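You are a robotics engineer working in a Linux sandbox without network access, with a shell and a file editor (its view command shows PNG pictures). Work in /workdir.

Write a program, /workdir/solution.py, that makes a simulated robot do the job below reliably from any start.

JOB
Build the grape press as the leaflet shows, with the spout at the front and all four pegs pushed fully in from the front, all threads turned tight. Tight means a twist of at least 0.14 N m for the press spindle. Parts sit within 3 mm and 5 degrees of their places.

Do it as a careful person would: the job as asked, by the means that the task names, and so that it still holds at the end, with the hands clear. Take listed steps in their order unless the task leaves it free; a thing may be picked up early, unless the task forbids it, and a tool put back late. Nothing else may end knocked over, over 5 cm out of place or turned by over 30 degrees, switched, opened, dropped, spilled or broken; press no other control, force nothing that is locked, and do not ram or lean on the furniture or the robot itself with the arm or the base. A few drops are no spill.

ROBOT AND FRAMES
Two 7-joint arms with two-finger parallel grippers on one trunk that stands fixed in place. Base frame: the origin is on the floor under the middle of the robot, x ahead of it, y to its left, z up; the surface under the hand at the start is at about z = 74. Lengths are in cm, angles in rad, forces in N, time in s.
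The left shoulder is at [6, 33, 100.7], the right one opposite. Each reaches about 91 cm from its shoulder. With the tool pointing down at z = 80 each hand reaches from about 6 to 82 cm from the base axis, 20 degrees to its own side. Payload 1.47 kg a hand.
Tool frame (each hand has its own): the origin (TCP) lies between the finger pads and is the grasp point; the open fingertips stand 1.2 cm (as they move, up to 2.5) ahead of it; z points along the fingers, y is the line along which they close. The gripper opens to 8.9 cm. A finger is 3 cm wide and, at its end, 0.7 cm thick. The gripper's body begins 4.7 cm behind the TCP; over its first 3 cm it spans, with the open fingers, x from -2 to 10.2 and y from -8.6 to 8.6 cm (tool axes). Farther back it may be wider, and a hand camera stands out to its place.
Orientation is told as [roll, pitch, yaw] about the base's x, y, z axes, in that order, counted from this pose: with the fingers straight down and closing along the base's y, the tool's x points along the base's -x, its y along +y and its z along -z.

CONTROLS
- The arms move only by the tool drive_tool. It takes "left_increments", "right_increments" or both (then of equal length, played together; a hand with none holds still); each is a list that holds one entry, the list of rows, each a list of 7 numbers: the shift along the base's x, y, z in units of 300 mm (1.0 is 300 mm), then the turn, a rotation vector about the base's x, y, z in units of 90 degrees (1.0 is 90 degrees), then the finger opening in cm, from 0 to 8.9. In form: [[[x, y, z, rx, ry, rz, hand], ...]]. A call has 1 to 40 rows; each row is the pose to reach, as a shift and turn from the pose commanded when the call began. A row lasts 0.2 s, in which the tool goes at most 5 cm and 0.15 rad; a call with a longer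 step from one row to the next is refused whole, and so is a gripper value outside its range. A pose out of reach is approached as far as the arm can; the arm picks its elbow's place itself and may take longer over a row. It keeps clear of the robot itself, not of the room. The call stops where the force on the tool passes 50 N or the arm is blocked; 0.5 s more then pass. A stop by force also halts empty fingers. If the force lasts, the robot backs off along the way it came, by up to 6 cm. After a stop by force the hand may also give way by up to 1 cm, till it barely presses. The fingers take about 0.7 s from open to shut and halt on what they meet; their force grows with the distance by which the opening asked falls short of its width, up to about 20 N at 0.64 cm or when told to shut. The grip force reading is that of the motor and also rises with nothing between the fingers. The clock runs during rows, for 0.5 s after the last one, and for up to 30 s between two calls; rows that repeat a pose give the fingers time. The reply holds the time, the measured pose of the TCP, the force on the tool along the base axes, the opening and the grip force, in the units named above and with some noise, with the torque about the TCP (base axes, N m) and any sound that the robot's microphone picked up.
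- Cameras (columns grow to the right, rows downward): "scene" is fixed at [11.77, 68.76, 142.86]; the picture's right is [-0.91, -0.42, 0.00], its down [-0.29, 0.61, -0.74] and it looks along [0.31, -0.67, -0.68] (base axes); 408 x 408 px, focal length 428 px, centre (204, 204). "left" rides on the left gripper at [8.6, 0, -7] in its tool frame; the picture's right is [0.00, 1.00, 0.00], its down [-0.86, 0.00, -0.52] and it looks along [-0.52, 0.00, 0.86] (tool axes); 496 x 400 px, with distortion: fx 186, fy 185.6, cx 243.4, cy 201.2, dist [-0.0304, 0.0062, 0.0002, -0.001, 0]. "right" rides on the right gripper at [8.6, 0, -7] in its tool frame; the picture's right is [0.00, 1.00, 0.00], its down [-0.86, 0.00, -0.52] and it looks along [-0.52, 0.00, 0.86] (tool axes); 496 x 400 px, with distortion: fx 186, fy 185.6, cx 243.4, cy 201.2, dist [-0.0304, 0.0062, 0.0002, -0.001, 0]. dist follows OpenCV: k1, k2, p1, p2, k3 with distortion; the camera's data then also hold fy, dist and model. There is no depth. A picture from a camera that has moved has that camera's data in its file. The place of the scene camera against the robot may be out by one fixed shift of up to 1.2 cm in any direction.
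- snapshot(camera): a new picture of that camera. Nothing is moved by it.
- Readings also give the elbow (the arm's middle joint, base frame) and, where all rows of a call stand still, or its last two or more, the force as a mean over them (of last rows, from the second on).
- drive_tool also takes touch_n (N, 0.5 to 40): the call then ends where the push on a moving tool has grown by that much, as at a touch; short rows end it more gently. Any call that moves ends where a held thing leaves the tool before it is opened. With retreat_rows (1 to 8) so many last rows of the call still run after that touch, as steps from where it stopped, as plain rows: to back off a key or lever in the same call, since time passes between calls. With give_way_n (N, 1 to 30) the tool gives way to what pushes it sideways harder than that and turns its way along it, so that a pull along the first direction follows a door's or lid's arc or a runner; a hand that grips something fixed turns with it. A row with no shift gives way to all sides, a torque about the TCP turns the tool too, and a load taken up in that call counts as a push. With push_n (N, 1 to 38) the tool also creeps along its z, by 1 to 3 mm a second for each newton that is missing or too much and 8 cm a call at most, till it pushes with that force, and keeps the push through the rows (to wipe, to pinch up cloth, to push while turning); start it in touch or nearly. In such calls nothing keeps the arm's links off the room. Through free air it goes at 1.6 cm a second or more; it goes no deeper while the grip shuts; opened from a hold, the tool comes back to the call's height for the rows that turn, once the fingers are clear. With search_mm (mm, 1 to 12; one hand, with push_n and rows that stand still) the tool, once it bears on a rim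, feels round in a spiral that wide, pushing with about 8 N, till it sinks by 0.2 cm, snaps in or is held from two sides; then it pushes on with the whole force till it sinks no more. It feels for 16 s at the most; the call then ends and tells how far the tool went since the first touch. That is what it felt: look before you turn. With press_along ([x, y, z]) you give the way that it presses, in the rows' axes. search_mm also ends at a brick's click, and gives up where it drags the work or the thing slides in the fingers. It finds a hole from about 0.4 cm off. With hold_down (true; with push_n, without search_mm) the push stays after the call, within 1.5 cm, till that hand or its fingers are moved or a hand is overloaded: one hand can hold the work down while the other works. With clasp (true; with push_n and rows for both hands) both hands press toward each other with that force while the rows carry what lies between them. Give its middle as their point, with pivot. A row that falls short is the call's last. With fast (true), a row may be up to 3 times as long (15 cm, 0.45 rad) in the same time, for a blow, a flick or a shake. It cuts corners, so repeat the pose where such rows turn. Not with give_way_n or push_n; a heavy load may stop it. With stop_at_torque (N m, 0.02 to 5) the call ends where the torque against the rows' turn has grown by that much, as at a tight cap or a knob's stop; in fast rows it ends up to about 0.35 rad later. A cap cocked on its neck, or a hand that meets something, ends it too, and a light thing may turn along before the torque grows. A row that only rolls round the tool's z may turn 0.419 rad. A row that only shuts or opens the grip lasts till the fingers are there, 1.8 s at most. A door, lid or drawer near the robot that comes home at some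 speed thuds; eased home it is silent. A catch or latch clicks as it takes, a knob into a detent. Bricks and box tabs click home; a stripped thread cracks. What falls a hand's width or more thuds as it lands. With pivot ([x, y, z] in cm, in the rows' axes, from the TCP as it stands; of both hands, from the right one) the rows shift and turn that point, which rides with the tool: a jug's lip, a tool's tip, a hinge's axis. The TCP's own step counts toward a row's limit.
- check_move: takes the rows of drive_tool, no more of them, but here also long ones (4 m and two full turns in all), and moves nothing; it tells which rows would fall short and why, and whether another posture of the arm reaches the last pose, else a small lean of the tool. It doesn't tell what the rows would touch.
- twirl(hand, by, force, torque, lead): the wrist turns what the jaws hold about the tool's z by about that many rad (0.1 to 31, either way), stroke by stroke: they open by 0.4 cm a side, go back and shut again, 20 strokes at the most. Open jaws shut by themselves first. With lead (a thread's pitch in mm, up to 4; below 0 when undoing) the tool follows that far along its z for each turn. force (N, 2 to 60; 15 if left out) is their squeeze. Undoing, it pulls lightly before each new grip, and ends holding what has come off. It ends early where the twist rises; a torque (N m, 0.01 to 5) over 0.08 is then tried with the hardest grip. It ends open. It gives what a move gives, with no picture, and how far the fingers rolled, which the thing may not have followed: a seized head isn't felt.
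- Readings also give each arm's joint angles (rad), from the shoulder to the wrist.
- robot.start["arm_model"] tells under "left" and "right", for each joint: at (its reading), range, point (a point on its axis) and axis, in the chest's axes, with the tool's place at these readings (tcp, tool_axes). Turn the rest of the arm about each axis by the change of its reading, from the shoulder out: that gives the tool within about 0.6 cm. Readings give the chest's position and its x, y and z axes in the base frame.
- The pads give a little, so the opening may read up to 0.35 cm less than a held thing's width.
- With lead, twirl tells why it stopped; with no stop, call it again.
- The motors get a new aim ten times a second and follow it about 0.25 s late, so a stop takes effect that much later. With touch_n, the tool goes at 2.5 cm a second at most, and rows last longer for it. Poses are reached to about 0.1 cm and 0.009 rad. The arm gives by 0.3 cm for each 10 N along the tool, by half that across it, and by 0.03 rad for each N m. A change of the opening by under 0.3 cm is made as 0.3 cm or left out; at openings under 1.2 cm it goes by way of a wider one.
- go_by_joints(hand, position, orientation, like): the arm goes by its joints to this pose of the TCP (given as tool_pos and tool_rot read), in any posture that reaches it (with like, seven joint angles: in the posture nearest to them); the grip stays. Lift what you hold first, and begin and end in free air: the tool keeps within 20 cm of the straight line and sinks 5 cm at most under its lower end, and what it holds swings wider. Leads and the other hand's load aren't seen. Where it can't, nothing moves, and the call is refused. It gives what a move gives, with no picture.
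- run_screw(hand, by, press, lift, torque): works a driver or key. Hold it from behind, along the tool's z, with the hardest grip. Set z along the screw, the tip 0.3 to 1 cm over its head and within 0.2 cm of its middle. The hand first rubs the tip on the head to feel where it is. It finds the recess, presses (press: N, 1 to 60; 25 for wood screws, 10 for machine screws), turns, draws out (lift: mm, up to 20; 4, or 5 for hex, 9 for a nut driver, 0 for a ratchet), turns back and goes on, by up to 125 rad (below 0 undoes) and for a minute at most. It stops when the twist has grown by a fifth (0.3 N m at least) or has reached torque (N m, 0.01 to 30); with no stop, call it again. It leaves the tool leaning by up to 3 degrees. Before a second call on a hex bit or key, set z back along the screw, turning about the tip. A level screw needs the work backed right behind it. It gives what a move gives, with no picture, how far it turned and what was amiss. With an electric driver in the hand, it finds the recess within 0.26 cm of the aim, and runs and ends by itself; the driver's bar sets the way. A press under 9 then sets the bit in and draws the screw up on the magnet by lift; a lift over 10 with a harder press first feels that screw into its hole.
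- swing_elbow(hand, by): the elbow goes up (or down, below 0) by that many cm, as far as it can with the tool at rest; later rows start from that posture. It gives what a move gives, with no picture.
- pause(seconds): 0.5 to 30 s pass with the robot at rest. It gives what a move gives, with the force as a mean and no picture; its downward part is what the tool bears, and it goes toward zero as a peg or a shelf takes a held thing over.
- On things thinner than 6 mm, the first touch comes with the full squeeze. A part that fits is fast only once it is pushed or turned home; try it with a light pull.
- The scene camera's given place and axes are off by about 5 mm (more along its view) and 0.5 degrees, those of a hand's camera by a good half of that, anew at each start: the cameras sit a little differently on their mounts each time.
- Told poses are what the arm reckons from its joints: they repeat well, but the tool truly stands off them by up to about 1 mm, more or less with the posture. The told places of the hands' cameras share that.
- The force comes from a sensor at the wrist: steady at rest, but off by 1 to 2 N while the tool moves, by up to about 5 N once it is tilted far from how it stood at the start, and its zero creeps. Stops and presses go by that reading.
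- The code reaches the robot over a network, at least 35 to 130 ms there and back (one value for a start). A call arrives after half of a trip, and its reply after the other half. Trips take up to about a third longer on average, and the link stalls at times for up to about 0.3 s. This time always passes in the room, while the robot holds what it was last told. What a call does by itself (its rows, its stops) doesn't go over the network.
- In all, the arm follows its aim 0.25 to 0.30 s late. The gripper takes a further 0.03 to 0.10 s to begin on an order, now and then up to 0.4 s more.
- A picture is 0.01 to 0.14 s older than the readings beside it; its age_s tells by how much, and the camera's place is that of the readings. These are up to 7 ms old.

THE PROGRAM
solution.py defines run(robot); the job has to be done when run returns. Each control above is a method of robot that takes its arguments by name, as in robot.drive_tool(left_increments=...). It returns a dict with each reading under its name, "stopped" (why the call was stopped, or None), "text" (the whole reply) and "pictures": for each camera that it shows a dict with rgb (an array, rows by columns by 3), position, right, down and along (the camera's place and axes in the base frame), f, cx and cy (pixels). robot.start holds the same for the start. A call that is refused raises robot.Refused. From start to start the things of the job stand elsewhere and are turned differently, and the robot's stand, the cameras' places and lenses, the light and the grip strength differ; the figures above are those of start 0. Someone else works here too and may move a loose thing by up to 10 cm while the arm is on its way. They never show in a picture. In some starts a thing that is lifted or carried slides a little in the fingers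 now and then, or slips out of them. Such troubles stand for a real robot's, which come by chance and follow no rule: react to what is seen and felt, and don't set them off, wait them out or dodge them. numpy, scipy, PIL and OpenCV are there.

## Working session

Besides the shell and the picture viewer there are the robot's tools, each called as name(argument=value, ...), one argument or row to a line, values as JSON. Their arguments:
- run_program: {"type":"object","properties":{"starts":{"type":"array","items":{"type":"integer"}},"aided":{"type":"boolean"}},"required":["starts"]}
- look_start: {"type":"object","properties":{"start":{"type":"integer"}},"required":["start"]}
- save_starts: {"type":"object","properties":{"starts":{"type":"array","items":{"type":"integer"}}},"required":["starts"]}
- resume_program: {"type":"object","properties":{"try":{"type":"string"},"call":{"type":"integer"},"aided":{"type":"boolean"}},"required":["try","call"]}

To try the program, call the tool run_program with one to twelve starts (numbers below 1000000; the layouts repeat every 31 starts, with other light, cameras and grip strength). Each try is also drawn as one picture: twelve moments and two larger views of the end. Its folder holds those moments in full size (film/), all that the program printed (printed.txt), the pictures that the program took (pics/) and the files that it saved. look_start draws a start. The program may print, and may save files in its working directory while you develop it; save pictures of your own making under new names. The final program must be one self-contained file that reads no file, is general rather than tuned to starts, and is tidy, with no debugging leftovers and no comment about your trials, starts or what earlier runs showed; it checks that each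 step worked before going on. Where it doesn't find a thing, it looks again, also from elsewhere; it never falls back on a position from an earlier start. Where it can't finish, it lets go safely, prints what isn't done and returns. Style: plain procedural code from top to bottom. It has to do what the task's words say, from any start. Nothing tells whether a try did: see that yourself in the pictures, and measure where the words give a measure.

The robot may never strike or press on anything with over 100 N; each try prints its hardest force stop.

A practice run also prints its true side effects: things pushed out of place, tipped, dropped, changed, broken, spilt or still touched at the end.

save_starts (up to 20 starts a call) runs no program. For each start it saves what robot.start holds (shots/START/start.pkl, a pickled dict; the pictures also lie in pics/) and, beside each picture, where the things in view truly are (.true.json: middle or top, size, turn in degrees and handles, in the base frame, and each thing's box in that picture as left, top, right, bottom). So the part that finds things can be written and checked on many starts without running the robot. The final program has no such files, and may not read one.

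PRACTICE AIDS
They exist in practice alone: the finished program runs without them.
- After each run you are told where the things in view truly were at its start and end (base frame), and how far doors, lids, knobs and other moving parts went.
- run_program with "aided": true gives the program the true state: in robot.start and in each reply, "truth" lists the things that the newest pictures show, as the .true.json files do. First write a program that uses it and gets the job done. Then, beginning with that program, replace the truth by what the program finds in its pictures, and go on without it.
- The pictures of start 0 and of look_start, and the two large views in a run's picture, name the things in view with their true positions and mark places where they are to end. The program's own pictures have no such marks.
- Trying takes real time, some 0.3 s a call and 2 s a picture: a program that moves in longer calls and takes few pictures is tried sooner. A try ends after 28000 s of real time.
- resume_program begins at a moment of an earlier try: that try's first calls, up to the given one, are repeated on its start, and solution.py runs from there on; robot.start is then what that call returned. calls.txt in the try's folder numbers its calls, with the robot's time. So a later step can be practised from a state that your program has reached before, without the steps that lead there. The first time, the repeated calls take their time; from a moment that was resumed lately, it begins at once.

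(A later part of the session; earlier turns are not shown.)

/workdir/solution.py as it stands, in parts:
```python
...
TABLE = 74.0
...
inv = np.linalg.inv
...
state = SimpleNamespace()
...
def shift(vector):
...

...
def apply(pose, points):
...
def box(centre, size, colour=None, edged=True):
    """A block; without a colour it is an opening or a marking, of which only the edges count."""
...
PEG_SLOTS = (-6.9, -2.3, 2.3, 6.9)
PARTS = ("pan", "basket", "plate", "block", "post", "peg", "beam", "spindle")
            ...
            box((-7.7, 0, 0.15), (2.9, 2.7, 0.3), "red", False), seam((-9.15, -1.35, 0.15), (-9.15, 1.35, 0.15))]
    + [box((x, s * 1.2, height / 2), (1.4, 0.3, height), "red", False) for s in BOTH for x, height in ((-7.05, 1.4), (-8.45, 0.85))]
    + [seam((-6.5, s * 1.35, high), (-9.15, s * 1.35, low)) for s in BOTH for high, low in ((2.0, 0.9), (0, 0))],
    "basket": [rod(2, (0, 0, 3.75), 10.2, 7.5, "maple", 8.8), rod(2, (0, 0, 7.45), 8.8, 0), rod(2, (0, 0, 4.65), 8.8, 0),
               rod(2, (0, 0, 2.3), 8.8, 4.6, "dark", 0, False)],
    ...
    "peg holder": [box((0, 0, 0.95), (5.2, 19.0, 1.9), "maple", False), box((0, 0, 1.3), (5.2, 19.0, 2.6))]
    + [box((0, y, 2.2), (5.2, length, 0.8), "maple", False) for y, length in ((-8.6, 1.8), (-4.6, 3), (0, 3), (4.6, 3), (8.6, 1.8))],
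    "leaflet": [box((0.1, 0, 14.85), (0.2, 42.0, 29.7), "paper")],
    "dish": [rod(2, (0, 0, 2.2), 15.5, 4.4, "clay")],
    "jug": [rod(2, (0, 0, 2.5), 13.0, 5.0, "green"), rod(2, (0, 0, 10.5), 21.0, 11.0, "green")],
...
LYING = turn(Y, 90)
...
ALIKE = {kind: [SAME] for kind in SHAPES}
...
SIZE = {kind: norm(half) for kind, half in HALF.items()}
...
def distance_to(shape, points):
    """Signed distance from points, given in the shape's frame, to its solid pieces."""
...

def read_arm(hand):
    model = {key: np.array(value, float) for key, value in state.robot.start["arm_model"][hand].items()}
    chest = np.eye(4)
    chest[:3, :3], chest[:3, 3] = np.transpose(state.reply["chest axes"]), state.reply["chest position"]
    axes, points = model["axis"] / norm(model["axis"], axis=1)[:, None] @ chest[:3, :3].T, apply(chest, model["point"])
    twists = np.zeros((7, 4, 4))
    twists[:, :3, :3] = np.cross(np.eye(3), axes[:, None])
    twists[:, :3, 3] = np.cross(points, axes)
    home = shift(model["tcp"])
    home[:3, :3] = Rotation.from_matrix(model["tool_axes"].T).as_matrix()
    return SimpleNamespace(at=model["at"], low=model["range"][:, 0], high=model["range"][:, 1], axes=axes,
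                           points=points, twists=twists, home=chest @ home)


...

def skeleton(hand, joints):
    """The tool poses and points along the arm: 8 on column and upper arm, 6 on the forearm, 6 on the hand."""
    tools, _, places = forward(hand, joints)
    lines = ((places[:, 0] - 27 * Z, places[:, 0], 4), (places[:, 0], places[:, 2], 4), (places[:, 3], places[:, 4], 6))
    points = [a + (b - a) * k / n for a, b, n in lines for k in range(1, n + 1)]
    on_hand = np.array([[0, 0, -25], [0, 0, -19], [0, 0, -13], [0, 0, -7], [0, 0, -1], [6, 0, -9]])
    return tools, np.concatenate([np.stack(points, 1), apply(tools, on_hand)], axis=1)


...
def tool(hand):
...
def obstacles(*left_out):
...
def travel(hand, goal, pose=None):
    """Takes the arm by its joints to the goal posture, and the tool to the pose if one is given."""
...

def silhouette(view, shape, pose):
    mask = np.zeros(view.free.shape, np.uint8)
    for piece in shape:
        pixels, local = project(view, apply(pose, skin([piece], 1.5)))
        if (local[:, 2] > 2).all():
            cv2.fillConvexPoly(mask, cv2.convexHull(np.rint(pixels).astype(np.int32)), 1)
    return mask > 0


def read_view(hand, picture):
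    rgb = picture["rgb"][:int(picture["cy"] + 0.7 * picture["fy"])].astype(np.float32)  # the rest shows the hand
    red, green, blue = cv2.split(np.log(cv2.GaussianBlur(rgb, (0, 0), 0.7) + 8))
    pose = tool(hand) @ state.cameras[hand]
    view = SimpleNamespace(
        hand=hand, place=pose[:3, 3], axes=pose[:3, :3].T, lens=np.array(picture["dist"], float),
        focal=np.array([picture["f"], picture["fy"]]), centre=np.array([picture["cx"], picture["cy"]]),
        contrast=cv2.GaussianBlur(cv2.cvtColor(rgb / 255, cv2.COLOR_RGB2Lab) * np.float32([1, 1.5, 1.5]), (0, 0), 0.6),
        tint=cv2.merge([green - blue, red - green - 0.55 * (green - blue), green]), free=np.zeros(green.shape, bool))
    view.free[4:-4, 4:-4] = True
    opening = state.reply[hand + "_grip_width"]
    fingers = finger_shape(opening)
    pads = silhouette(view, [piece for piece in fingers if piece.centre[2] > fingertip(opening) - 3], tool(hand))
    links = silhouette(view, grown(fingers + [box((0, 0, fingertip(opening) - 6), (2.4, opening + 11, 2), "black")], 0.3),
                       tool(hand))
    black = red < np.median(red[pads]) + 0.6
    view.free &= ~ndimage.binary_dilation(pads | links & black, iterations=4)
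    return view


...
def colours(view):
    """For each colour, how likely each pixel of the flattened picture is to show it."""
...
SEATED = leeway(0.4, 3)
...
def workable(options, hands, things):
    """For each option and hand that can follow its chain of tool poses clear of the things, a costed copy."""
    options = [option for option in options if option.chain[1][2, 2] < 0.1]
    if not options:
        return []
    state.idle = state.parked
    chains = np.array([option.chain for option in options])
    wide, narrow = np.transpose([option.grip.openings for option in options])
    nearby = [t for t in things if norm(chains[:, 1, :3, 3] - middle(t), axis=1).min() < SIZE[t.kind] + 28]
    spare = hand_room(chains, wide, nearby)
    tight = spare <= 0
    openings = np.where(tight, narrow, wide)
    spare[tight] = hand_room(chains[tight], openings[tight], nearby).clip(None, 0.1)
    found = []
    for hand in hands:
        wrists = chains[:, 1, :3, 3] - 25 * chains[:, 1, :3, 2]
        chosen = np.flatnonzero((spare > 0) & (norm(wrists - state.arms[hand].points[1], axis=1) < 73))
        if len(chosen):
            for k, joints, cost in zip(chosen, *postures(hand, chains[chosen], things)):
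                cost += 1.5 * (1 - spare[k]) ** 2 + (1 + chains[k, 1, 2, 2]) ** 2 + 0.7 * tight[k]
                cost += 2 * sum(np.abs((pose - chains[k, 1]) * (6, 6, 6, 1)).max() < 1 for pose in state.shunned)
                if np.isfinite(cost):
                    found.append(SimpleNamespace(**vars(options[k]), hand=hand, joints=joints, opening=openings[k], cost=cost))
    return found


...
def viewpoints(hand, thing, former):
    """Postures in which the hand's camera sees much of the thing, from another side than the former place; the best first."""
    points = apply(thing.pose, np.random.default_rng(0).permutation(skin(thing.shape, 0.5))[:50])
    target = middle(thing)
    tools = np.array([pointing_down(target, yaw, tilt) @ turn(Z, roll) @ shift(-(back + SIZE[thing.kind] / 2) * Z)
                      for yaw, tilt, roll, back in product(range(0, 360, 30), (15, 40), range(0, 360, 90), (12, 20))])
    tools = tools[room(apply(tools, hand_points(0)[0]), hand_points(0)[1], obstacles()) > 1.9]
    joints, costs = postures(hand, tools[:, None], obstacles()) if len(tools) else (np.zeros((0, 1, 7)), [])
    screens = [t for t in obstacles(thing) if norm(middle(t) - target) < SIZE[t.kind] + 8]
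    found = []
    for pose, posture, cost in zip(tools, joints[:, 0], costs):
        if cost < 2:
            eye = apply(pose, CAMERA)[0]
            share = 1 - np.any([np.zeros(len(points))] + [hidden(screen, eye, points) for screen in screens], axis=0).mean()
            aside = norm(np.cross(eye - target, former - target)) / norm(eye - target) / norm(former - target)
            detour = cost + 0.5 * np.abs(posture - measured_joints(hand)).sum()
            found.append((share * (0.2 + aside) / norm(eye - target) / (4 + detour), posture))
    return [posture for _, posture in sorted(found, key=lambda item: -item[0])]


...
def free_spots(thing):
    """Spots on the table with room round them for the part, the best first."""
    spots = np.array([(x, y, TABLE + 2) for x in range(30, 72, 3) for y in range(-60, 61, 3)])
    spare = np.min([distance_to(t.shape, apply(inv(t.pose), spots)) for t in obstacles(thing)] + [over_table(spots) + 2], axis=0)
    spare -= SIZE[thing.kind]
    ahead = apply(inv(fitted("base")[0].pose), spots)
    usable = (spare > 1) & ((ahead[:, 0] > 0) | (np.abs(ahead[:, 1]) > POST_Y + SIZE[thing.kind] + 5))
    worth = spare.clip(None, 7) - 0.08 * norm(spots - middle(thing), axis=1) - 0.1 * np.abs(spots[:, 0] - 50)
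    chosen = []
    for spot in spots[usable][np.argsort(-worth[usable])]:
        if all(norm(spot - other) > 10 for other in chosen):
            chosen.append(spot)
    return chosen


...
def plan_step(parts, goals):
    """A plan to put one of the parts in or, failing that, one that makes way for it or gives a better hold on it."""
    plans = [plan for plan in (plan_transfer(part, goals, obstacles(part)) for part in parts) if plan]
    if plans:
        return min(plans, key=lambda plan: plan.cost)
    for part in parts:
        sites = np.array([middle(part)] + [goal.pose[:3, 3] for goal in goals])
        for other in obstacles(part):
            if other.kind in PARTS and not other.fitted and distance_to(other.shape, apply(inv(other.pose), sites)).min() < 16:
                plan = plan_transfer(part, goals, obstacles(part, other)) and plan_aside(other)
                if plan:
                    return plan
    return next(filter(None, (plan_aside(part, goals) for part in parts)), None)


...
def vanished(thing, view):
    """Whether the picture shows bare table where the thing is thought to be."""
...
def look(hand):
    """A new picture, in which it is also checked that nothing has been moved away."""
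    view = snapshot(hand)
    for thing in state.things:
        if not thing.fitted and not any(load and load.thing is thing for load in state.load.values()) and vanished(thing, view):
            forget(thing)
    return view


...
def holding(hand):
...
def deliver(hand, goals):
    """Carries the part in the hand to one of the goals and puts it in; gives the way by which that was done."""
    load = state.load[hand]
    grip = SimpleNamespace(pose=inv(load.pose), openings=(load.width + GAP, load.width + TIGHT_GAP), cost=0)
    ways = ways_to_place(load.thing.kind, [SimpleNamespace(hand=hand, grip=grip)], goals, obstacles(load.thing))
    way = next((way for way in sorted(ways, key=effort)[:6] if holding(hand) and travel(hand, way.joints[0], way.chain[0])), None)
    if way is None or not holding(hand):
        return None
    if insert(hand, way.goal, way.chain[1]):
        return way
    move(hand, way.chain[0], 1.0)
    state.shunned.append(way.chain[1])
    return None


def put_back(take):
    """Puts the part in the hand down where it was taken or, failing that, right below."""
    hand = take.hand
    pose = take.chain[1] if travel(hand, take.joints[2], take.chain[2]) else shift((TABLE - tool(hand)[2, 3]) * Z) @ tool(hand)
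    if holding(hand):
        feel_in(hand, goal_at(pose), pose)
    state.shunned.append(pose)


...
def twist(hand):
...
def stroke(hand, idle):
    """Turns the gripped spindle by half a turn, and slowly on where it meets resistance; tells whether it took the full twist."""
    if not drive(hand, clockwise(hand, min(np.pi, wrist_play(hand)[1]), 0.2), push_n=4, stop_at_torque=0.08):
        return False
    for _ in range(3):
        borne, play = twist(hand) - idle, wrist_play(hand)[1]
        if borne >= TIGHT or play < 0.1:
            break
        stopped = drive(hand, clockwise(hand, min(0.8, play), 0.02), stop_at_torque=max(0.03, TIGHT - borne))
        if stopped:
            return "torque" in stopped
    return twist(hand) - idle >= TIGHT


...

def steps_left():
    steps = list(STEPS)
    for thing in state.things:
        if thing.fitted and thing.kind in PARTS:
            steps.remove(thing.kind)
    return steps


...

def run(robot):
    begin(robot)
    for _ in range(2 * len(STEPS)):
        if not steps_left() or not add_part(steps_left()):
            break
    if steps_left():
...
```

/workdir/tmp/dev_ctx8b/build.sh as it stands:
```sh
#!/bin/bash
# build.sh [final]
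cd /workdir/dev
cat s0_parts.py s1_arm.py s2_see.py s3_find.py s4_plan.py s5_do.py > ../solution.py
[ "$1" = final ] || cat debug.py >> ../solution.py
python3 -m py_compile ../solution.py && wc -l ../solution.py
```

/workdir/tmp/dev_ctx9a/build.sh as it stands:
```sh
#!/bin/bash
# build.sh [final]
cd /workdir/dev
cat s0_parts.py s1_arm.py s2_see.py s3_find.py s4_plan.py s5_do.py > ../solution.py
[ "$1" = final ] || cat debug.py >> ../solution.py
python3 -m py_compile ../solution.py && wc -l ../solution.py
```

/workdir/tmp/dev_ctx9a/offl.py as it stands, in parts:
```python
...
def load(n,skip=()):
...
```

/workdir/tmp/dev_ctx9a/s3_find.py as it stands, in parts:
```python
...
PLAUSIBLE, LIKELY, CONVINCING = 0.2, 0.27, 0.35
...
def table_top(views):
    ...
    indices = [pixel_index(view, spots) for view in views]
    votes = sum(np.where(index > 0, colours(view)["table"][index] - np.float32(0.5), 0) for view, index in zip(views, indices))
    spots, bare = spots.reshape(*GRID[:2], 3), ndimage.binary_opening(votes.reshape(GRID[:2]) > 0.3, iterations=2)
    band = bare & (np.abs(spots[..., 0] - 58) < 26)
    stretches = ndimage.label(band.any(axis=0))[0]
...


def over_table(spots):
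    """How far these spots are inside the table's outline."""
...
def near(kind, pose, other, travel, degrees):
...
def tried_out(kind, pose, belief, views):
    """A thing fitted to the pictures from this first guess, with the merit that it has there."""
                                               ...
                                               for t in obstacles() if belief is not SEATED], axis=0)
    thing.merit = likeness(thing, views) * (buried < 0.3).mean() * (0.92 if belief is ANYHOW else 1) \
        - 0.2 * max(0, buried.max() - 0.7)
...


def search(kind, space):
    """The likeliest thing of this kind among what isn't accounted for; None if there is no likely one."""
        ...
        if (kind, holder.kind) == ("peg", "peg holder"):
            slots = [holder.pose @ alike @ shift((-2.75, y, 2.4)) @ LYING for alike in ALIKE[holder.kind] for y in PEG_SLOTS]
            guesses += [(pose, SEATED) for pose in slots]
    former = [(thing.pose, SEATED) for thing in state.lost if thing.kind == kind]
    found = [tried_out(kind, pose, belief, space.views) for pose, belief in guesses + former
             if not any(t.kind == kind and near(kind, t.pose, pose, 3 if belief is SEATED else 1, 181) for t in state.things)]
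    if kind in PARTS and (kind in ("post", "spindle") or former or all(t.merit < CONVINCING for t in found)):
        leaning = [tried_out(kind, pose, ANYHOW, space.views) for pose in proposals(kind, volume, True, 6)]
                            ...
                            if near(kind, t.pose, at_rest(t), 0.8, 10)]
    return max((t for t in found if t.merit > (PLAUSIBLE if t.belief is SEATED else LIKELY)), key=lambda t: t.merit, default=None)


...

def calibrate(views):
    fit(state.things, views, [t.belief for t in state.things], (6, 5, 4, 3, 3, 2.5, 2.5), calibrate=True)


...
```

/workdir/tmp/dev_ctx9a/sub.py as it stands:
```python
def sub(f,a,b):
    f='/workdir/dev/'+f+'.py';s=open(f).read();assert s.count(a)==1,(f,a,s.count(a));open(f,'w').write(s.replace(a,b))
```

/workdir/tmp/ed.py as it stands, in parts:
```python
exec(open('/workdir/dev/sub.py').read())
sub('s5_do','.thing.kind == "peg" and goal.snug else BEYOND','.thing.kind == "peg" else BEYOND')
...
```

```bash
cd /workdir/dev; cat > /tmp/ed2.py <<'EOF'
exec(open('/workdir/dev/sub.py').read())
import re
def ren(f,func,old,new):
    p='/workdir/dev/%s.py'%f;s=open(p).read()
    m=re.search(r'^def %s\(.*?(?=^\S|\Z)'%func,s.replace('def %s('%func,'def %s('%func),re.S|re.M)
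    a=s.index('def %s('%func); m=re.search(r'\n\n\n',s[a:]); b=a+m.start() if m else len(s)
    body=s[a:b]
    doc=re.search(r'""".*?"""',body,re.S)
    parts=[body] if not doc else [body[:doc.start()],doc.group(),body[doc.end():]]
    for k in range(0,len(parts),2):
        parts[k]=re.sub(r'(?<![\w.])(?<!def )%s\b'%old,new,parts[k])
    open(p,'w').write(s[:a]+''.join(parts)+s[b:])
ren('s0_parts','room','near','close')
ren('s1_arm','forward','places','pivots');ren('s1_arm','forward','twist','motion')
ren('s1_arm','inverse','places','pivots');ren('s1_arm','skeleton','places','pivots');ren('s1_arm','route','places','spots')
ren('s2_see','leeway','travel','reach');ren('s3_find','near','travel','reach')
ren('s2_see','fit','offset','miss');ren('s2_see','fit','offsets','misses');ren('s2_see','likeness','offset','miss')
sub('s3_find','def calibrate(views):\n','def calibrate_cameras(views):\n')
s=open('s3_find.py').read();s=s.replace('    calibrate(views)\n','    calibrate_cameras(views)\n');open('s3_find.py','w').write(s)
sub('s0_parts','''    + [box((x, s * 1.2, height / 2), (1.4, 0.3, height), "red", False) for s in BOTH for x, height in ((-7.05, 1.4), (-8.45, 0.85))]
''','''    + [box((x, s * 1.2, height / 2), (1.4, 0.3, height), "red", False)
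       for s in BOTH for x, height in ((-7.05, 1.4), (-8.45, 0.85))]
''')
sub('s0_parts','''    + [box((0, y, 2.2), (5.2, length, 0.8), "maple", False) for y, length in ((-8.6, 1.8), (-4.6, 3), (0, 3), (4.6, 3), (8.6, 1.8))],
''','''    + [box((0, y, 2.2), (5.2, length, 0.8), "maple", False)
       for y, length in ((-8.6, 1.8), (-4.6, 3), (0, 3), (4.6, 3), (8.6, 1.8))],
''')
sub('s3_find','''    votes = sum(np.where(index > 0, colours(view)["table"][index] - np.float32(0.5), 0) for view, index in zip(views, indices))
''','''    votes = sum(np.where(index > 0, colours(view)["table"][index] - np.float32(0.5), 0)
                for view, index in zip(views, indices))
''')
sub('s3_find','''            slots = [holder.pose @ alike @ shift((-2.75, y, 2.4)) @ LYING for alike in ALIKE[holder.kind] for y in PEG_SLOTS]
            guesses += [(pose, SEATED) for pose in slots]
''','''            guesses += [(holder.pose @ alike @ shift((-2.75, y, 2.4)) @ LYING, SEATED)
                        for alike in ALIKE[holder.kind] for y in PEG_SLOTS]
''')
sub('s3_find','''    found = [tried_out(kind, pose, belief, space.views) for pose, belief in guesses + former
             if not any(t.kind == kind and near(kind, t.pose, pose, 3 if belief is SEATED else 1, 181) for t in state.things)]
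''','''    taken = [thing.pose for thing in state.things if thing.kind == kind]
    found = [tried_out(kind, pose, belief, space.views) for pose, belief in guesses + former
             if not any(near(kind, other, pose, 3 if belief is SEATED else 1, 181) for other in taken)]
''')
sub('s3_find','''    return max((t for t in found if t.merit > (PLAUSIBLE if t.belief is SEATED else LIKELY)), key=lambda t: t.merit, default=None)
''','''    found = [t for t in found if t.merit > (PLAUSIBLE if t.belief is SEATED else LIKELY)]
    return max(found, key=lambda t: t.merit, default=None)
''')
sub('s4_plan','''                    found.append(SimpleNamespace(**vars(options[k]), hand=hand, joints=joints, opening=openings[k], cost=cost))
''','''                    found.append(SimpleNamespace(**vars(options[k]), hand=hand, joints=joints, opening=openings[k],
                                                 cost=cost))
''')
sub('s4_plan','''    """Postures in which the hand's camera sees much of the thing, from another side than the former place; the best first."""
''','''    """Postures in which the hand's camera sees much of the thing, from another side than before; the best first."""
''')
sub('s4_plan','''    spare = np.min([distance_to(t.shape, apply(inv(t.pose), spots)) for t in obstacles(thing)] + [over_table(spots) + 2], axis=0)
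    spare -= SIZE[thing.kind]
''','''    gaps = [distance_to(t.shape, apply(inv(t.pose), spots)) for t in obstacles(thing)]
    spare = np.min(gaps + [over_table(spots) + 2], axis=0) - SIZE[thing.kind]
''')
sub('s4_plan','''            if other.kind in PARTS and not other.fitted and distance_to(other.shape, apply(inv(other.pose), sites)).min() < 16:
''','''            gap = distance_to(other.shape, apply(inv(other.pose), sites)).min()
            if other.kind in PARTS and not other.fitted and gap < 16:
''')
sub('s5_do','''        if not thing.fitted and not any(load and load.thing is thing for load in state.load.values()) and vanished(thing, view):
''','''        held = any(load and load.thing is thing for load in state.load.values())
        if not thing.fitted and not held and vanished(thing, view):
''')
sub('s5_do','''    way = next((way for way in sorted(ways, key=effort)[:6] if holding(hand) and travel(hand, way.joints[0], way.chain[0])), None)
''','''    ways = sorted(ways, key=effort)[:6]
    way = next((way for way in ways if holding(hand) and travel(hand, way.joints[0], way.chain[0])), None)
''')
sub('s5_do','''    pose = take.chain[1] if travel(hand, take.joints[2], take.chain[2]) else shift((TABLE - tool(hand)[2, 3]) * Z) @ tool(hand)
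''','''    returned = travel(hand, take.joints[2], take.chain[2])
    pose = take.chain[1] if returned else shift((TABLE - tool(hand)[2, 3]) * Z) @ tool(hand)
''')
sub('s5_do','''    """Turns the gripped spindle by half a turn, and slowly on where it meets resistance; tells whether it took the full twist."""
''','''    """Gives the gripped spindle half a turn, slowly where it resists; tells whether it took the full twist."""
''')
sub('s1_arm','''def read_arm(hand):
''','''def read_arm(hand):
    """The arm's joints and its tool in the base frame, from the model that the robot tells."""
''')
sub('s2_see','''def silhouette(view, shape, pose):
''','''def silhouette(view, shape, pose):
    """The pixels that a shape in this pose covers."""
''')
sub('s2_see','''def read_view(hand, picture):
''','''def read_view(hand, picture):
    """A picture made ready for use: its camera, its contrasts and tints, and the pixels that the fingers leave free."""
''')
sub('s5_do','''def steps_left():
''','''def steps_left():
    """The kinds of the parts that are still to be fitted, in the leaflet's order."""
''')
sub('s5_do','''def run(robot):
''','''def run(robot):
    """Fits the parts in the leaflet's order, tightens the spindle and takes the hands clear."""
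''')
EOF
python3 /tmp/ed2.py; ./build.sh final; python3 /workdir/tmp/unused.py; diff <(cat /workdir/tmp/dev_ctx9a/s[0-5]*.py) ../solution.py | grep '^[<>]' | head -150; grep -n "calibrate" /workdir/dev/*.py | grep -v "^/workdir/dev/s[23]"
```

```text
1761 ../solution.py
unused top ['run']
dupes []
nodoc []
long []
<     + [box((x, s * 1.2, height / 2), (1.4, 0.3, height), "red", False) for s in BOTH for x, height in ((-7.05, 1.4), (-8.45, 0.85))]
>     + [box((x, s * 1.2, height / 2), (1.4, 0.3, height), "red", False)
>        for s in BOTH for x, height in ((-7.05, 1.4), (-8.45, 0.85))]
<     + [box((0, y, 2.2), (5.2, length, 0.8), "maple", False) for y, length in ((-8.6, 1.8), (-4.6, 3), (0, 3), (4.6, 3), (8.6, 1.8))],
>     + [box((0, y, 2.2), (5.2, length, 0.8), "maple", False)
>        for y, length in ((-8.6, 1.8), (-4.6, 3), (0, 3), (4.6, 3), (8.6, 1.8))],
<         near = np.flatnonzero(((highs > centre - half) & (lows < centre + half)).all(axis=0))
<         if len(near):
<             local = (flat[near] - thing.pose[:3, 3]) @ thing.pose[:3, :3]
<             spare[near] = np.minimum(spare[near], distance_to(thing.shape, local) - pads[near])
>         close = np.flatnonzero(((highs > centre - half) & (lows < centre + half)).all(axis=0))
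>         if len(close):
>             local = (flat[close] - thing.pose[:3, 3]) @ thing.pose[:3, :3]
>             spare[close] = np.minimum(spare[close], distance_to(thing.shape, local) - pads[close])
>     """The arm's joints and its tool in the base frame, from the model that the robot tells."""
<     axes, places = [], []
<     for i, twist in enumerate(arm.twists):
>     axes, pivots = [], []
>     for i, motion in enumerate(arm.twists):
<         places.append(chain[:, :3, :3] @ arm.points[i] + chain[:, :3, 3])
>         pivots.append(chain[:, :3, :3] @ arm.points[i] + chain[:, :3, 3])
<         chain = chain @ (SAME + np.sin(angle) * twist + (1 - np.cos(angle)) * (twist @ twist))
<     return chain @ arm.home, np.stack(axes, 1), np.stack(places, 1)
>         chain = chain @ (SAME + np.sin(angle) * motion + (1 - np.cos(angle)) * (motion @ motion))
>     return chain @ arm.home, np.stack(axes, 1), np.stack(pivots, 1)
<         tools, axes, places = forward(hand, joints)
>         tools, axes, pivots = forward(hand, joints)
<         effect = np.concatenate([np.cross(axes, tools[:, None, :3, 3] - places) / 30, axes], axis=2)
>         effect = np.concatenate([np.cross(axes, tools[:, None, :3, 3] - pivots) / 30, axes], axis=2)
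<     tools, _, places = forward(hand, joints)
<     lines = ((places[:, 0] - 27 * Z, places[:, 0], 4), (places[:, 0], places[:, 2], 4), (places[:, 3], places[:, 4], 6))
>     tools, _, pivots = forward(hand, joints)
>     lines = ((pivots[:, 0] - 27 * Z, pivots[:, 0], 4), (pivots[:, 0], pivots[:, 2], 4), (pivots[:, 3], pivots[:, 4], 6))
<     state.reply = state.robot.drive_tool(**{hand + "_increments": [rows]}, **options)
>     """Plays the rows; gives the reason why that was cut short, if it was."""
>     try:
>         state.reply = state.robot.drive_tool(**{hand + "_increments": [rows]}, **options)
>     except state.robot.Refused:
>         return "refused"
< def stand(hand, rows, **options):
<     return drive(hand, [[0, 0, 0, 0, 0, 0, state.opening[hand]]] * rows, **options)
< 
< 
<     stand(hand, 2)
>     drive(hand, [[0, 0, 0, 0, 0, 0, state.opening[hand]]] * 2)
<     places = forward(hand, np.array([start, goal]))[0][:, :3, 3]
<     far = not load and norm(places[0] - places[1]) > 20
>     spots = forward(hand, np.array([start, goal]))[0][:, :3, 3]
>     far = not load and norm(spots[0] - spots[1]) > 20
>     """The pixels that a shape in this pose covers."""
>     """A picture made ready for use: its camera, its contrasts and tints, and the pixels that the fingers leave free."""
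< def leeway(travel, degrees, axes=np.eye(3), pivot=np.zeros(3)):
> def leeway(reach, degrees, axes=np.eye(3), pivot=np.zeros(3)):
<     spread = np.concatenate([np.broadcast_to(travel, 3), np.radians(np.broadcast_to(degrees, 3))])
>     spread = np.concatenate([np.broadcast_to(reach, 3), np.radians(np.broadcast_to(degrees, 3))])
<         slopes, offsets, weights = [np.zeros((0, size))], [[]], [[]]
>         slopes, misses, weights = [np.zeros((0, size))], [[]], [[]]
<             offset, strength = find_edges(view, pixels, normals, reach)
>             miss, strength = find_edges(view, pixels, normals, reach)
<             offsets.append(offset)
>             misses.append(miss)
<         slopes, offsets, weights = np.vstack(slopes), np.concatenate(offsets), np.concatenate(weights)
>         slopes, misses, weights = np.vstack(slopes), np.concatenate(misses), np.concatenate(weights)
<             weighted = slopes.T * (weights / (1 + ((offsets - slopes @ change) / (scale * reach)) ** 2))
<             change = np.linalg.solve(weighted @ slopes + stiffness, weighted @ offsets - stiffness @ moved)
>             weighted = slopes.T * (weights / (1 + ((misses - slopes @ change) / (scale * reach)) ** 2))
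>             change = np.linalg.solve(weighted @ slopes + stiffness, weighted @ misses - stiffness @ moved)
<             offset, strength = find_edges(view, pixels, normals, 3 + 2 * (local[:, 2].min() < 15))
<             edges.append(strength * np.exp(-(offset / np.maximum(1.2, 0.14 * view.focal[0] / local[:, 2])) ** 2))
>             miss, strength = find_edges(view, pixels, normals, 3 + 2 * (local[:, 2].min() < 15))
>             edges.append(strength * np.exp(-(miss / np.maximum(1.2, 0.14 * view.focal[0] / local[:, 2])) ** 2))
<     votes = sum(np.where(index > 0, colours(view)["table"][index] - np.float32(0.5), 0) for view, index in zip(views, indices))
>     votes = sum(np.where(index > 0, colours(view)["table"][index] - np.float32(0.5), 0)
>                 for view, index in zip(views, indices))
< def near(kind, pose, other, travel, degrees):
> def near(kind, pose, other, reach, degrees):
<     return distance < travel and angle < degrees
>     return distance < reach and angle < degrees
<             slots = [holder.pose @ alike @ shift((-2.75, y, 2.4)) @ LYING for alike in ALIKE[holder.kind] for y in PEG_SLOTS]
<             guesses += [(pose, SEATED) for pose in slots]
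>             guesses += [(holder.pose @ alike @ shift((-2.75, y, 2.4)) @ LYING, SEATED)
>                         for alike in ALIKE[holder.kind] for y in PEG_SLOTS]
>     taken = [thing.pose for thing in state.things if thing.kind == kind]
<              if not any(t.kind == kind and near(kind, t.pose, pose, 3 if belief is SEATED else 1, 181) for t in state.things)]
>              if not any(near(kind, other, pose, 3 if belief is SEATED else 1, 181) for other in taken)]
<     return max((t for t in found if t.merit > (PLAUSIBLE if t.belief is SEATED else LIKELY)), key=lambda t: t.merit, default=None)
>     found = [t for t in found if t.merit > (PLAUSIBLE if t.belief is SEATED else LIKELY)]
>     return max(found, key=lambda t: t.merit, default=None)
< def calibrate(views):
> def calibrate_cameras(views):
<     calibrate(views)
>     calibrate_cameras(views)
<             calibrate(views)
>             calibrate_cameras(views)
<                     found.append(SimpleNamespace(**vars(options[k]), hand=hand, joints=joints, opening=openings[k], cost=cost))
>                     found.append(SimpleNamespace(**vars(options[k]), hand=hand, joints=joints, opening=openings[k],
>                                                  cost=cost))
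<     """Postures in which the hand's camera sees much of the thing, from another side than the former place; the best first."""
>     """Postures in which the hand's camera sees much of the thing, from another side than before; the best first."""
<     spare = np.min([distance_to(t.shape, apply(inv(t.pose), spots)) for t in obstacles(thing)] + [over_table(spots) + 2], axis=0)
<     spare -= SIZE[thing.kind]
>     gaps = [distance_to(t.shape, apply(inv(t.pose), spots)) for t in obstacles(thing)]
>     spare = np.min(gaps + [over_table(spots) + 2], axis=0) - SIZE[thing.kind]
<             if other.kind in PARTS and not other.fitted and distance_to(other.shape, apply(inv(other.pose), sites)).min() < 16:
>             gap = distance_to(other.shape, apply(inv(other.pose), sites)).min()
>             if other.kind in PARTS and not other.fitted and gap < 16:
<     for thing.pose, belief, reaches, bonus in starts:
>     for pose, belief, reaches, bonus in starts:
>         thing.pose = pose
<     points = apply(thing.pose, skin(grown(thing.shape, -0.2), 0.6) * 1.0)
>     points = apply(thing.pose, skin(grown(thing.shape, -0.2), 0.6))
<         if not thing.fitted and not any(load and load.thing is thing for load in state.load.values()) and vanished(thing, view):
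>         held = any(load and load.thing is thing for load in state.load.values())
>         if not thing.fitted and not held and vanished(thing, view):
<     way = next((way for way in sorted(ways, key=effort)[:6] if holding(hand) and travel(hand, way.joints[0], way.chain[0])), None)
>     ways = sorted(ways, key=effort)[:6]
>     way = next((way for way in ways if holding(hand) and travel(hand, way.joints[0], way.chain[0])), None)
<     pose = take.chain[1] if travel(hand, take.joints[2], take.chain[2]) else shift((TABLE - tool(hand)[2, 3]) * Z) @ tool(hand)
>     returned = travel(hand, take.joints[2], take.chain[2])
>     pose = take.chain[1] if returned else shift((TABLE - tool(hand)[2, 3]) * Z) @ tool(hand)
<         thing.pose = way.goal.pose
<         thing.pose, thing.belief = (thing.pose, ANYHOW) if way.goal.snug else (at_rest(thing), ON_TABLE)
>         thing.pose, thing.belief = way.goal.pose, ANYHOW
>         if not way.goal.snug:
>             thing.pose, thing.belief = at_rest(thing), ON_TABLE
<     """Turns the gripped spindle by half a turn, and slowly on where it meets resistance; tells whether it took the full twist."""
>     """Gives the gripped spindle half a turn, slowly where it resists; tells whether it took the full twist."""
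>     """The kinds of the parts that are still to be fitted, in the leaflet's order."""
>     """Fits the parts in the leaflet's order, tightens the spindle and takes the hands clear."""
```

```bash
cd /workdir; cp solution.py tmp/final_034.py; tail -5 solution.py
```

```text
            print("Not done: an upper peg isn't fully in.")
        else:
            print(f"The press is built, and its spindle took a twist of {TIGHT} N m.")
    for hand in HANDS:
        park(hand)
```

run_program(
  starts=[124,126,127,128,129,131,132,133],
)

```text
start 124: the program ran to its end; ended at 1202 s after 706 calls; force stops 0; side effects: none; picture: runs/034_start124/film.png
truly, at the start (base frame, cm): must pan middle [41.7, -36.9, 75.0], turned 21.0 degrees; grape basket middle [60.1, -24.4, 77.7], turned -32.0 degrees; pressing plate middle [39.0, -60.3, 76.1], turned -150.0 degrees; thrust block middle [57.7, -48.0, 75.2], turned -55.0 degrees; press beam middle [48.2, 27.5, 75.9], turned 86.0 degrees; press post middle [31.5, 31.2, 75.6], turned -67.0 degrees; walnut peg middle [37.4, 18.7, 76.5], turned -122.0 degrees; walnut peg middle [32.5, 10.9, 76.5], turned -122.0 degrees; press post middle [68.4, 6.6, 75.6], turned 179.0 degrees; walnut peg middle [35.0, 14.8, 76.5], turned -122.0 degrees; walnut peg middle [30.1, 7.0, 76.5], turned -122.0 degrees; press spindle middle [69.6, 21.5, 78.8], turned 92.0 degrees; peg holder middle [34.6, 12.4, 75.3], turned -122.0 degrees; post holder middle [59.5, 17.0, 75.9], turned -90.0 degrees
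truly, at the end (base frame, cm): must pan middle [48.8, -12.1, 81.0], turned -88.0 degrees; grape basket middle [50.0, -12.0, 84.1], turned -24.0 degrees; pressing plate middle [49.9, -12.0, 87.7], turned -86.0 degrees; thrust block middle [49.9, -11.9, 90.2], turned -9.0 degrees; press beam middle [50.0, -11.9, 94.3], turned 90.0 degrees; press post middle [50.0, -1.5, 86.2], turned -90.0 degrees; walnut peg middle [49.4, -22.4, 94.1], turned -90.0 degrees; walnut peg middle [49.5, -1.5, 94.1], turned -89.0 degrees; press post middle [50.0, -22.5, 86.2], turned -91.0 degrees; walnut peg middle [49.4, -1.5, 78.1], turned -90.0 degrees; walnut peg middle [49.4, -22.5, 78.1], turned -89.0 degrees; press spindle middle [50.0, -11.9, 96.3], turned 70.0 degrees
The press is built, and its spindle took a twist of 0.22 N m.

start 126: the program ran to its end; ended at 1172 s after 703 calls; force stops 0; side effects: none; picture: runs/034_start126/film.png
truly, at the start (base frame, cm): must pan middle [32.7, -32.5, 75.0], turned -106.0 degrees; grape basket middle [51.9, -38.2, 77.7], turned 173.0 degrees; pressing plate middle [46.3, -51.1, 76.1], turned 0.0 degrees; thrust block middle [67.5, -48.6, 75.2], turned -134.0 degrees; press beam middle [41.2, 17.9, 75.9], turned -87.0 degrees; press post middle [29.5, 33.8, 75.6], turned 151.0 degrees; walnut peg middle [24.3, 17.8, 76.5], turned -77.0 degrees; walnut peg middle [26.4, 8.8, 76.5], turned -77.0 degrees; press post middle [70.7, 16.8, 75.6], turned 161.0 degrees; walnut peg middle [25.4, 13.3, 76.5], turned -77.0 degrees; walnut peg middle [27.4, 4.4, 76.5], turned -77.0 degrees; press spindle middle [51.8, -2.4, 78.8], turned 46.0 degrees; post holder middle [54.5, 17.0, 75.9], turned -90.0 degrees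; peg holder middle [26.8, 11.4, 75.3], turned -77.0 degrees; press leaflet middle [73.1, -19.1, 87.3], turned -85.0 degrees
truly, at the end (base frame, cm): must pan middle [43.7, -11.9, 81.0], turned -90.0 degrees; grape basket middle [45.0, -12.0, 84.1], turned -154.0 degrees; pressing plate middle [45.0, -12.1, 87.7], turned 67.0 degrees; thrust block middle [45.0, -12.1, 90.2], turned -92.0 degrees; press beam middle [45.1, -12.0, 94.3], turned -90.0 degrees; press post middle [45.0, -1.5, 86.2], turned -90.0 degrees; walnut peg middle [44.4, -22.5, 94.1], turned -91.0 degrees; walnut peg middle [44.4, -1.5, 78.1], turned -90.0 degrees; press post middle [45.0, -22.5, 86.2], turned -90.0 degrees; walnut peg middle [44.4, -22.5, 78.1], turned -90.0 degrees; walnut peg middle [44.5, -1.6, 94.1], turned -90.0 degrees; press spindle middle [45.1, -12.0, 96.3], turned 29.0 degrees
The press is built, and its spindle took a twist of 0.22 N m.

start 127: the program ran to its end; ended at 950 s after 565 calls; force stops 0; side effects: none; picture: runs/034_start127/film.png
truly, at the start (base frame, cm): must pan middle [48.9, -12.6, 75.0], turned -98.0 degrees; grape basket middle [68.5, -15.8, 77.7], turned -168.0 degrees; pressing plate middle [37.3, -28.8, 76.1], turned -73.0 degrees; thrust block middle [68.3, -36.6, 75.2], turned -15.0 degrees; press beam middle [54.1, 46.3, 75.9], turned 82.0 degrees; press post middle [72.8, 15.0, 75.6], turned -3.0 degrees; walnut peg middle [34.4, 43.0, 76.5], turned -73.0 degrees; walnut peg middle [37.1, 34.2, 76.5], turned -73.0 degrees; press post middle [57.6, 23.7, 75.6], turned -104.0 degrees; walnut peg middle [35.7, 38.6, 76.5], turned -73.0 degrees; walnut peg middle [38.4, 29.8, 76.5], turned -73.0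 degrees; press spindle middle [40.5, 8.3, 75.3], turned 29.0 degrees; peg holder middle [37.3, 36.8, 75.3], turned -73.0 degrees; post holder middle [64.5, 37.0, 75.9], turned -90.0 degrees
truly, at the end (base frame, cm): must pan middle [53.6, 7.9, 81.0], turned -89.0 degrees; grape basket middle [54.9, 8.0, 84.1], turned -137.0 degrees; pressing plate middle [54.7, 8.1, 87.7], turned -39.0 degrees; thrust block middle [54.7, 8.1, 90.2], turned 32.0 degrees; press beam middle [55.0, 8.0, 94.3], turned 90.0 degrees; press post middle [55.0, -2.5, 86.2], turned -91.0 degrees; walnut peg middle [54.4, -2.5, 94.1], turned -90.0 degrees; walnut peg middle [54.4, -2.5, 78.1], turned -90.0 degrees; press post middle [55.0, 18.5, 86.2], turned 90.0 degrees; walnut peg middle [54.4, 18.5, 94.1], turned -90.0 degrees; walnut peg middle [54.4, 18.5, 78.1], turned -91.0 degrees; press spindle middle [55.0, 8.0, 96.3], turned 92.0 degrees
The press is built, and its spindle took a twist of 0.22 N m.

start 128: the program ran to its end; ended at 1210 s after 739 calls; force stops 0; side effects: none; picture: runs/034_start128/film.png
truly, at the start (base frame, cm): must pan middle [36.7, -16.2, 75.0], turned -103.0 degrees; grape basket middle [55.0, -24.8, 77.7], turned 29.0 degrees; pressing plate middle [37.0, -37.7, 76.1], turned 88.0 degrees; thrust block middle [57.2, -36.2, 75.2], turned 89.0 degrees; press beam middle [50.5, 36.6, 75.9], turned -90.0 degrees; press post middle [70.3, 25.8, 83.7], turned 82.0 degrees; walnut peg middle [36.9, 28.6, 76.5], turned -104.0 degrees; walnut peg middle [34.7, 19.6, 76.5], turned -104.0 degrees; press post middle [74.5, 40.0, 75.6], turned 57.0 degrees; walnut peg middle [35.8, 24.1, 76.5], turned -104.0 degrees; walnut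 peg middle [33.6, 15.1, 76.5], turned -104.0 degrees; press spindle middle [67.9, 0.8, 75.3], turned -88.0 degrees; peg holder middle [36.2, 21.7, 75.3], turned -104.0 degrees; post holder middle [59.5, 32.0, 75.9], turned -90.0 degrees
truly, at the end (base frame, cm): must pan middle [48.8, 3.0, 81.0], turned -91.0 degrees; grape basket middle [50.0, 3.2, 84.1], turned 58.0 degrees; pressing plate middle [50.0, 3.1, 87.7], turned 137.0 degrees; thrust block middle [50.1, 3.1, 90.2], turned 131.0 degrees; press beam middle [50.1, 3.1, 94.3], turned -90.0 degrees; press post middle [50.0, -7.5, 86.2], turned 90.0 degrees; walnut peg middle [49.5, 13.6, 94.1], turned -90.0 degrees; walnut peg middle [49.4, 13.5, 78.1], turned -90.0 degrees; press post middle [50.0, 13.5, 86.2], turned -90.0 degrees; walnut peg middle [49.4, -7.4, 94.1], turned -90.0 degrees; walnut peg middle [49.4, -7.5, 78.1], turned -90.0 degrees; press spindle middle [50.1, 3.1, 96.3], turned 84.0 degrees
The press is built, and its spindle took a twist of 0.22 N m.

start 129: the program ran to its end; ended at 1098 s after 627 calls; force stops 0; side effects: none; picture: runs/034_start129/film.png
truly, at the start (base frame, cm): must pan middle [33.9, -15.9, 75.0], turned -175.0 degrees; grape basket middle [49.8, -30.2, 77.7], turned 22.0 degrees; pressing plate middle [45.3, -49.6, 76.1], turned 173.0 degrees; thrust block middle [66.1, -41.3, 75.2], turned 149.0 degrees; press beam middle [49.6, 35.6, 75.9], turned 86.0 degrees; press post middle [65.7, 8.1, 75.6], turned 12.0 degrees; walnut peg middle [32.3, 38.0, 76.5], turned -101.0 degrees; walnut peg middle [30.5, 28.9, 76.5], turned -101.0 degrees; press post middle [56.2, 15.0, 83.7], turned 76.0 degrees; walnut peg middle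 [31.4, 33.4, 76.5], turned -101.0 degrees; walnut peg middle [29.6, 24.4, 76.5], turned -101.0 degrees; press spindle middle [54.3, -5.7, 78.8], turned 45.0 degrees; peg holder middle [32.0, 31.1, 75.3], turned -101.0 degrees; post holder middle [59.5, 32.0, 75.9], turned -90.0 degrees
truly, at the end (base frame, cm): must pan middle [48.8, 3.1, 81.0], turned -93.0 degrees; grape basket middle [50.1, 3.1, 84.1], turned 52.0 degrees; pressing plate middle [50.1, 3.1, 87.7], turned -126.0 degrees; thrust block middle [50.1, 3.1, 90.2], turned -162.0 degrees; press beam middle [50.1, 3.0, 94.3], turned 90.0 degrees; press post middle [50.0, -7.5, 86.2], turned 89.0 degrees; walnut peg middle [49.4, 13.5, 78.1], turned -90.0 degrees; walnut peg middle [49.5, 13.5, 94.1], turned -90.0 degrees; press post middle [50.0, 13.5, 86.2], turned 90.0 degrees; walnut peg middle [49.4, -7.5, 94.1], turned -90.0 degrees; walnut peg middle [49.4, -7.5, 78.1], turned -90.0 degrees; press spindle middle [50.1, 3.0, 96.3], turned 60.0 degrees
The press is built, and its spindle took a twist of 0.22 N m.

start 131: the program ran to its end; ended at 1182 s after 714 calls; force stops 0; side effects: none; picture: runs/034_start131/film.png
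truly, at the start (base frame, cm): must pan middle [38.6, -27.7, 75.0], turned 106.0 degrees; grape basket middle [57.4, -29.6, 77.7], turned -90.0 degrees; pressing plate middle [45.0, -48.1, 76.1], turned 109.0 degrees; thrust block middle [60.6, -18.7, 75.2], turned -81.0 degrees; press beam middle [48.0, 22.8, 75.9], turned -90.0 degrees; press post middle [35.1, -6.1, 75.6], turned -13.0 degrees; walnut peg middle [31.1, 25.8, 76.5], turned -92.0 degrees; walnut peg middle [30.8, 16.6, 76.5], turned -92.0 degrees; press post middle [34.9, 38.0, 75.6], turned 125.0 degrees; walnut peg middle [31.0, 21.2, 76.5], turned -92.0 degrees; walnut peg middle [30.6, 12.0, 76.5], turned -92.0 degrees; press spindle middle [67.9, -1.0, 75.3], turned 97.0 degrees; peg holder middle [31.9, 18.9, 75.3], turned -92.0 degrees; post holder middle [59.5, 22.0, 75.9], turned -90.0 degrees
truly, at the end (base frame, cm): must pan middle [48.6, -6.9, 81.0], turned -88.0 degrees; grape basket middle [50.1, -6.9, 84.1], turned -61.0 degrees; pressing plate middle [50.0, -6.8, 87.7], turned 154.0 degrees; thrust block middle [50.0, -6.7, 90.2], turned -71.0 degrees; press beam middle [50.1, -7.0, 94.3], turned -90.0 degrees; press post middle [50.0, -17.5, 86.2], turned 90.0 degrees; walnut peg middle [49.5, 3.5, 94.1], turned -89.0 degrees; walnut peg middle [49.4, -17.5, 78.1], turned -90.0 degrees; press post middle [50.0, 3.5, 86.2], turned 90.0 degrees; walnut peg middle [49.5, -17.5, 94.1], turned -90.0 degrees; walnut peg middle [49.4, 3.5, 78.1], turned -90.0 degrees; press spindle middle [50.1, -6.9, 96.2], turned 68.0 degrees
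Not done: the spindle isn't tight.

start 132: the program ran to its end; ended at 1012 s after 604 calls; force stops 0; side effects: none; picture: runs/034_start132/film.png
truly, at the start (base frame, cm): must pan middle [34.3, -11.8, 75.0], turned 163.0 degrees; grape basket middle [51.9, -10.8, 77.7], turned 161.0 degrees; pressing plate middle [32.0, -33.1, 76.1], turned -132.0 degrees; thrust block middle [51.5, -25.1, 75.2], turned -105.0 degrees; press beam middle [42.8, 41.0, 75.9], turned -89.0 degrees; press post middle [63.3, 37.7, 75.6], turned 2.0 degrees; walnut peg middle [33.7, 38.2, 76.5], turned -107.0 degrees; walnut peg middle [31.0, 29.4, 76.5], turned -107.0 degrees; press post middle [61.7, 54.1, 75.6], turned 85.0 degrees; walnut peg middle [32.3, 33.8, 76.5], turned -107.0 degrees; walnut peg middle [29.7, 25.0, 76.5], turned -107.0 degrees; press spindle middle [59.4, 18.4, 75.3], turned 117.0 degrees; peg holder middle [32.7, 31.4, 75.3], turned -107.0 degrees; post holder middle [54.5, 37.0, 75.9], turned -90.0 degrees
truly, at the end (base frame, cm): must pan middle [43.8, 7.9, 81.0], turned -89.0 degrees; grape basket middle [45.1, 8.0, 84.1], turned 176.0 degrees; pressing plate middle [45.0, 8.0, 87.7], turned -92.0 degrees; thrust block middle [45.0, 7.9, 90.2], turned -62.0 degrees; press beam middle [45.0, 8.0, 94.3], turned -90.0 degrees; press post middle [45.0, 18.5, 86.2], turned -90.0 degrees; walnut peg middle [44.4, 18.6, 78.1], turned -90.0 degrees; walnut peg middle [44.4, -2.5, 94.1], turned -90.0 degrees; press post middle [45.0, -2.5, 86.2], turned -90.0 degrees; walnut peg middle [44.5, 18.5, 94.1], turned -90.0 degrees; walnut peg middle [44.4, -2.5, 78.1], turned -90.0 degrees; press spindle middle [45.0, 8.0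, 96.3], turned 119.0 degrees
The press is built, and its spindle took a twist of 0.22 N m.

start 133: the program ran to its end; ended at 941 s after 558 calls; force stops 0; side effects: none; picture: runs/034_start133/film.png
truly, at the start (base frame, cm): must pan middle [40.1, -35.3, 75.0], turned -67.0 degrees; grape basket middle [61.8, -23.8, 77.7], turned 119.0 degrees; pressing plate middle [51.5, -58.9, 76.1], turned -84.0 degrees; thrust block middle [64.6, -44.6, 75.2], turned 0.0 degrees; press beam middle [49.8, 27.0, 75.9], turned -94.0 degrees; press post middle [65.9, -8.3, 75.6], turned -5.0 degrees; walnut peg middle [40.3, 26.8, 76.5], turned -111.0 degrees; walnut peg middle [37.1, 18.2, 76.5], turned -111.0 degrees; press post middle [37.9, 4.6, 83.7], turned 22.0 degrees; walnut peg middle [38.7, 22.5, 76.5], turned -111.0 degrees; walnut peg middle [35.4, 13.9, 76.5], turned -111.0 degrees; press spindle middle [69.9, 35.4, 75.3], turned -2.0 degrees; peg holder middle [38.8, 20.1, 75.3], turned -111.0 degrees; post holder middle [59.5, 22.0, 75.9], turned -90.0 degrees
truly, at the end (base frame, cm): must pan middle [48.7, -6.9, 81.0], turned -90.0 degrees; grape basket middle [50.1, -6.9, 84.1], turned 146.0 degrees; pressing plate middle [50.1, -6.9, 87.7], turned -21.0 degrees; thrust block middle [50.1, -6.9, 90.2], turned 45.0 degrees; press beam middle [50.0, -6.9, 94.3], turned -90.0 degrees; press post middle [50.0, -17.5, 86.2], turned -91.0 degrees; walnut peg middle [49.4, -17.5, 94.1], turned -90.0 degrees; walnut peg middle [49.4, -17.5, 78.1], turned -90.0 degrees; press post middle [50.0, 3.5, 86.2], turned 90.0 degrees; walnut peg middle [49.5, 3.5, 94.1], turned -90.0 degrees; walnut peg middle [49.4, 3.5, 78.1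], turned -90.0 degrees; press spindle middle [50.0, -6.9, 96.3], turned -31.0 degrees
The press is built, and its spindle took a twist of 0.22 N m.
```

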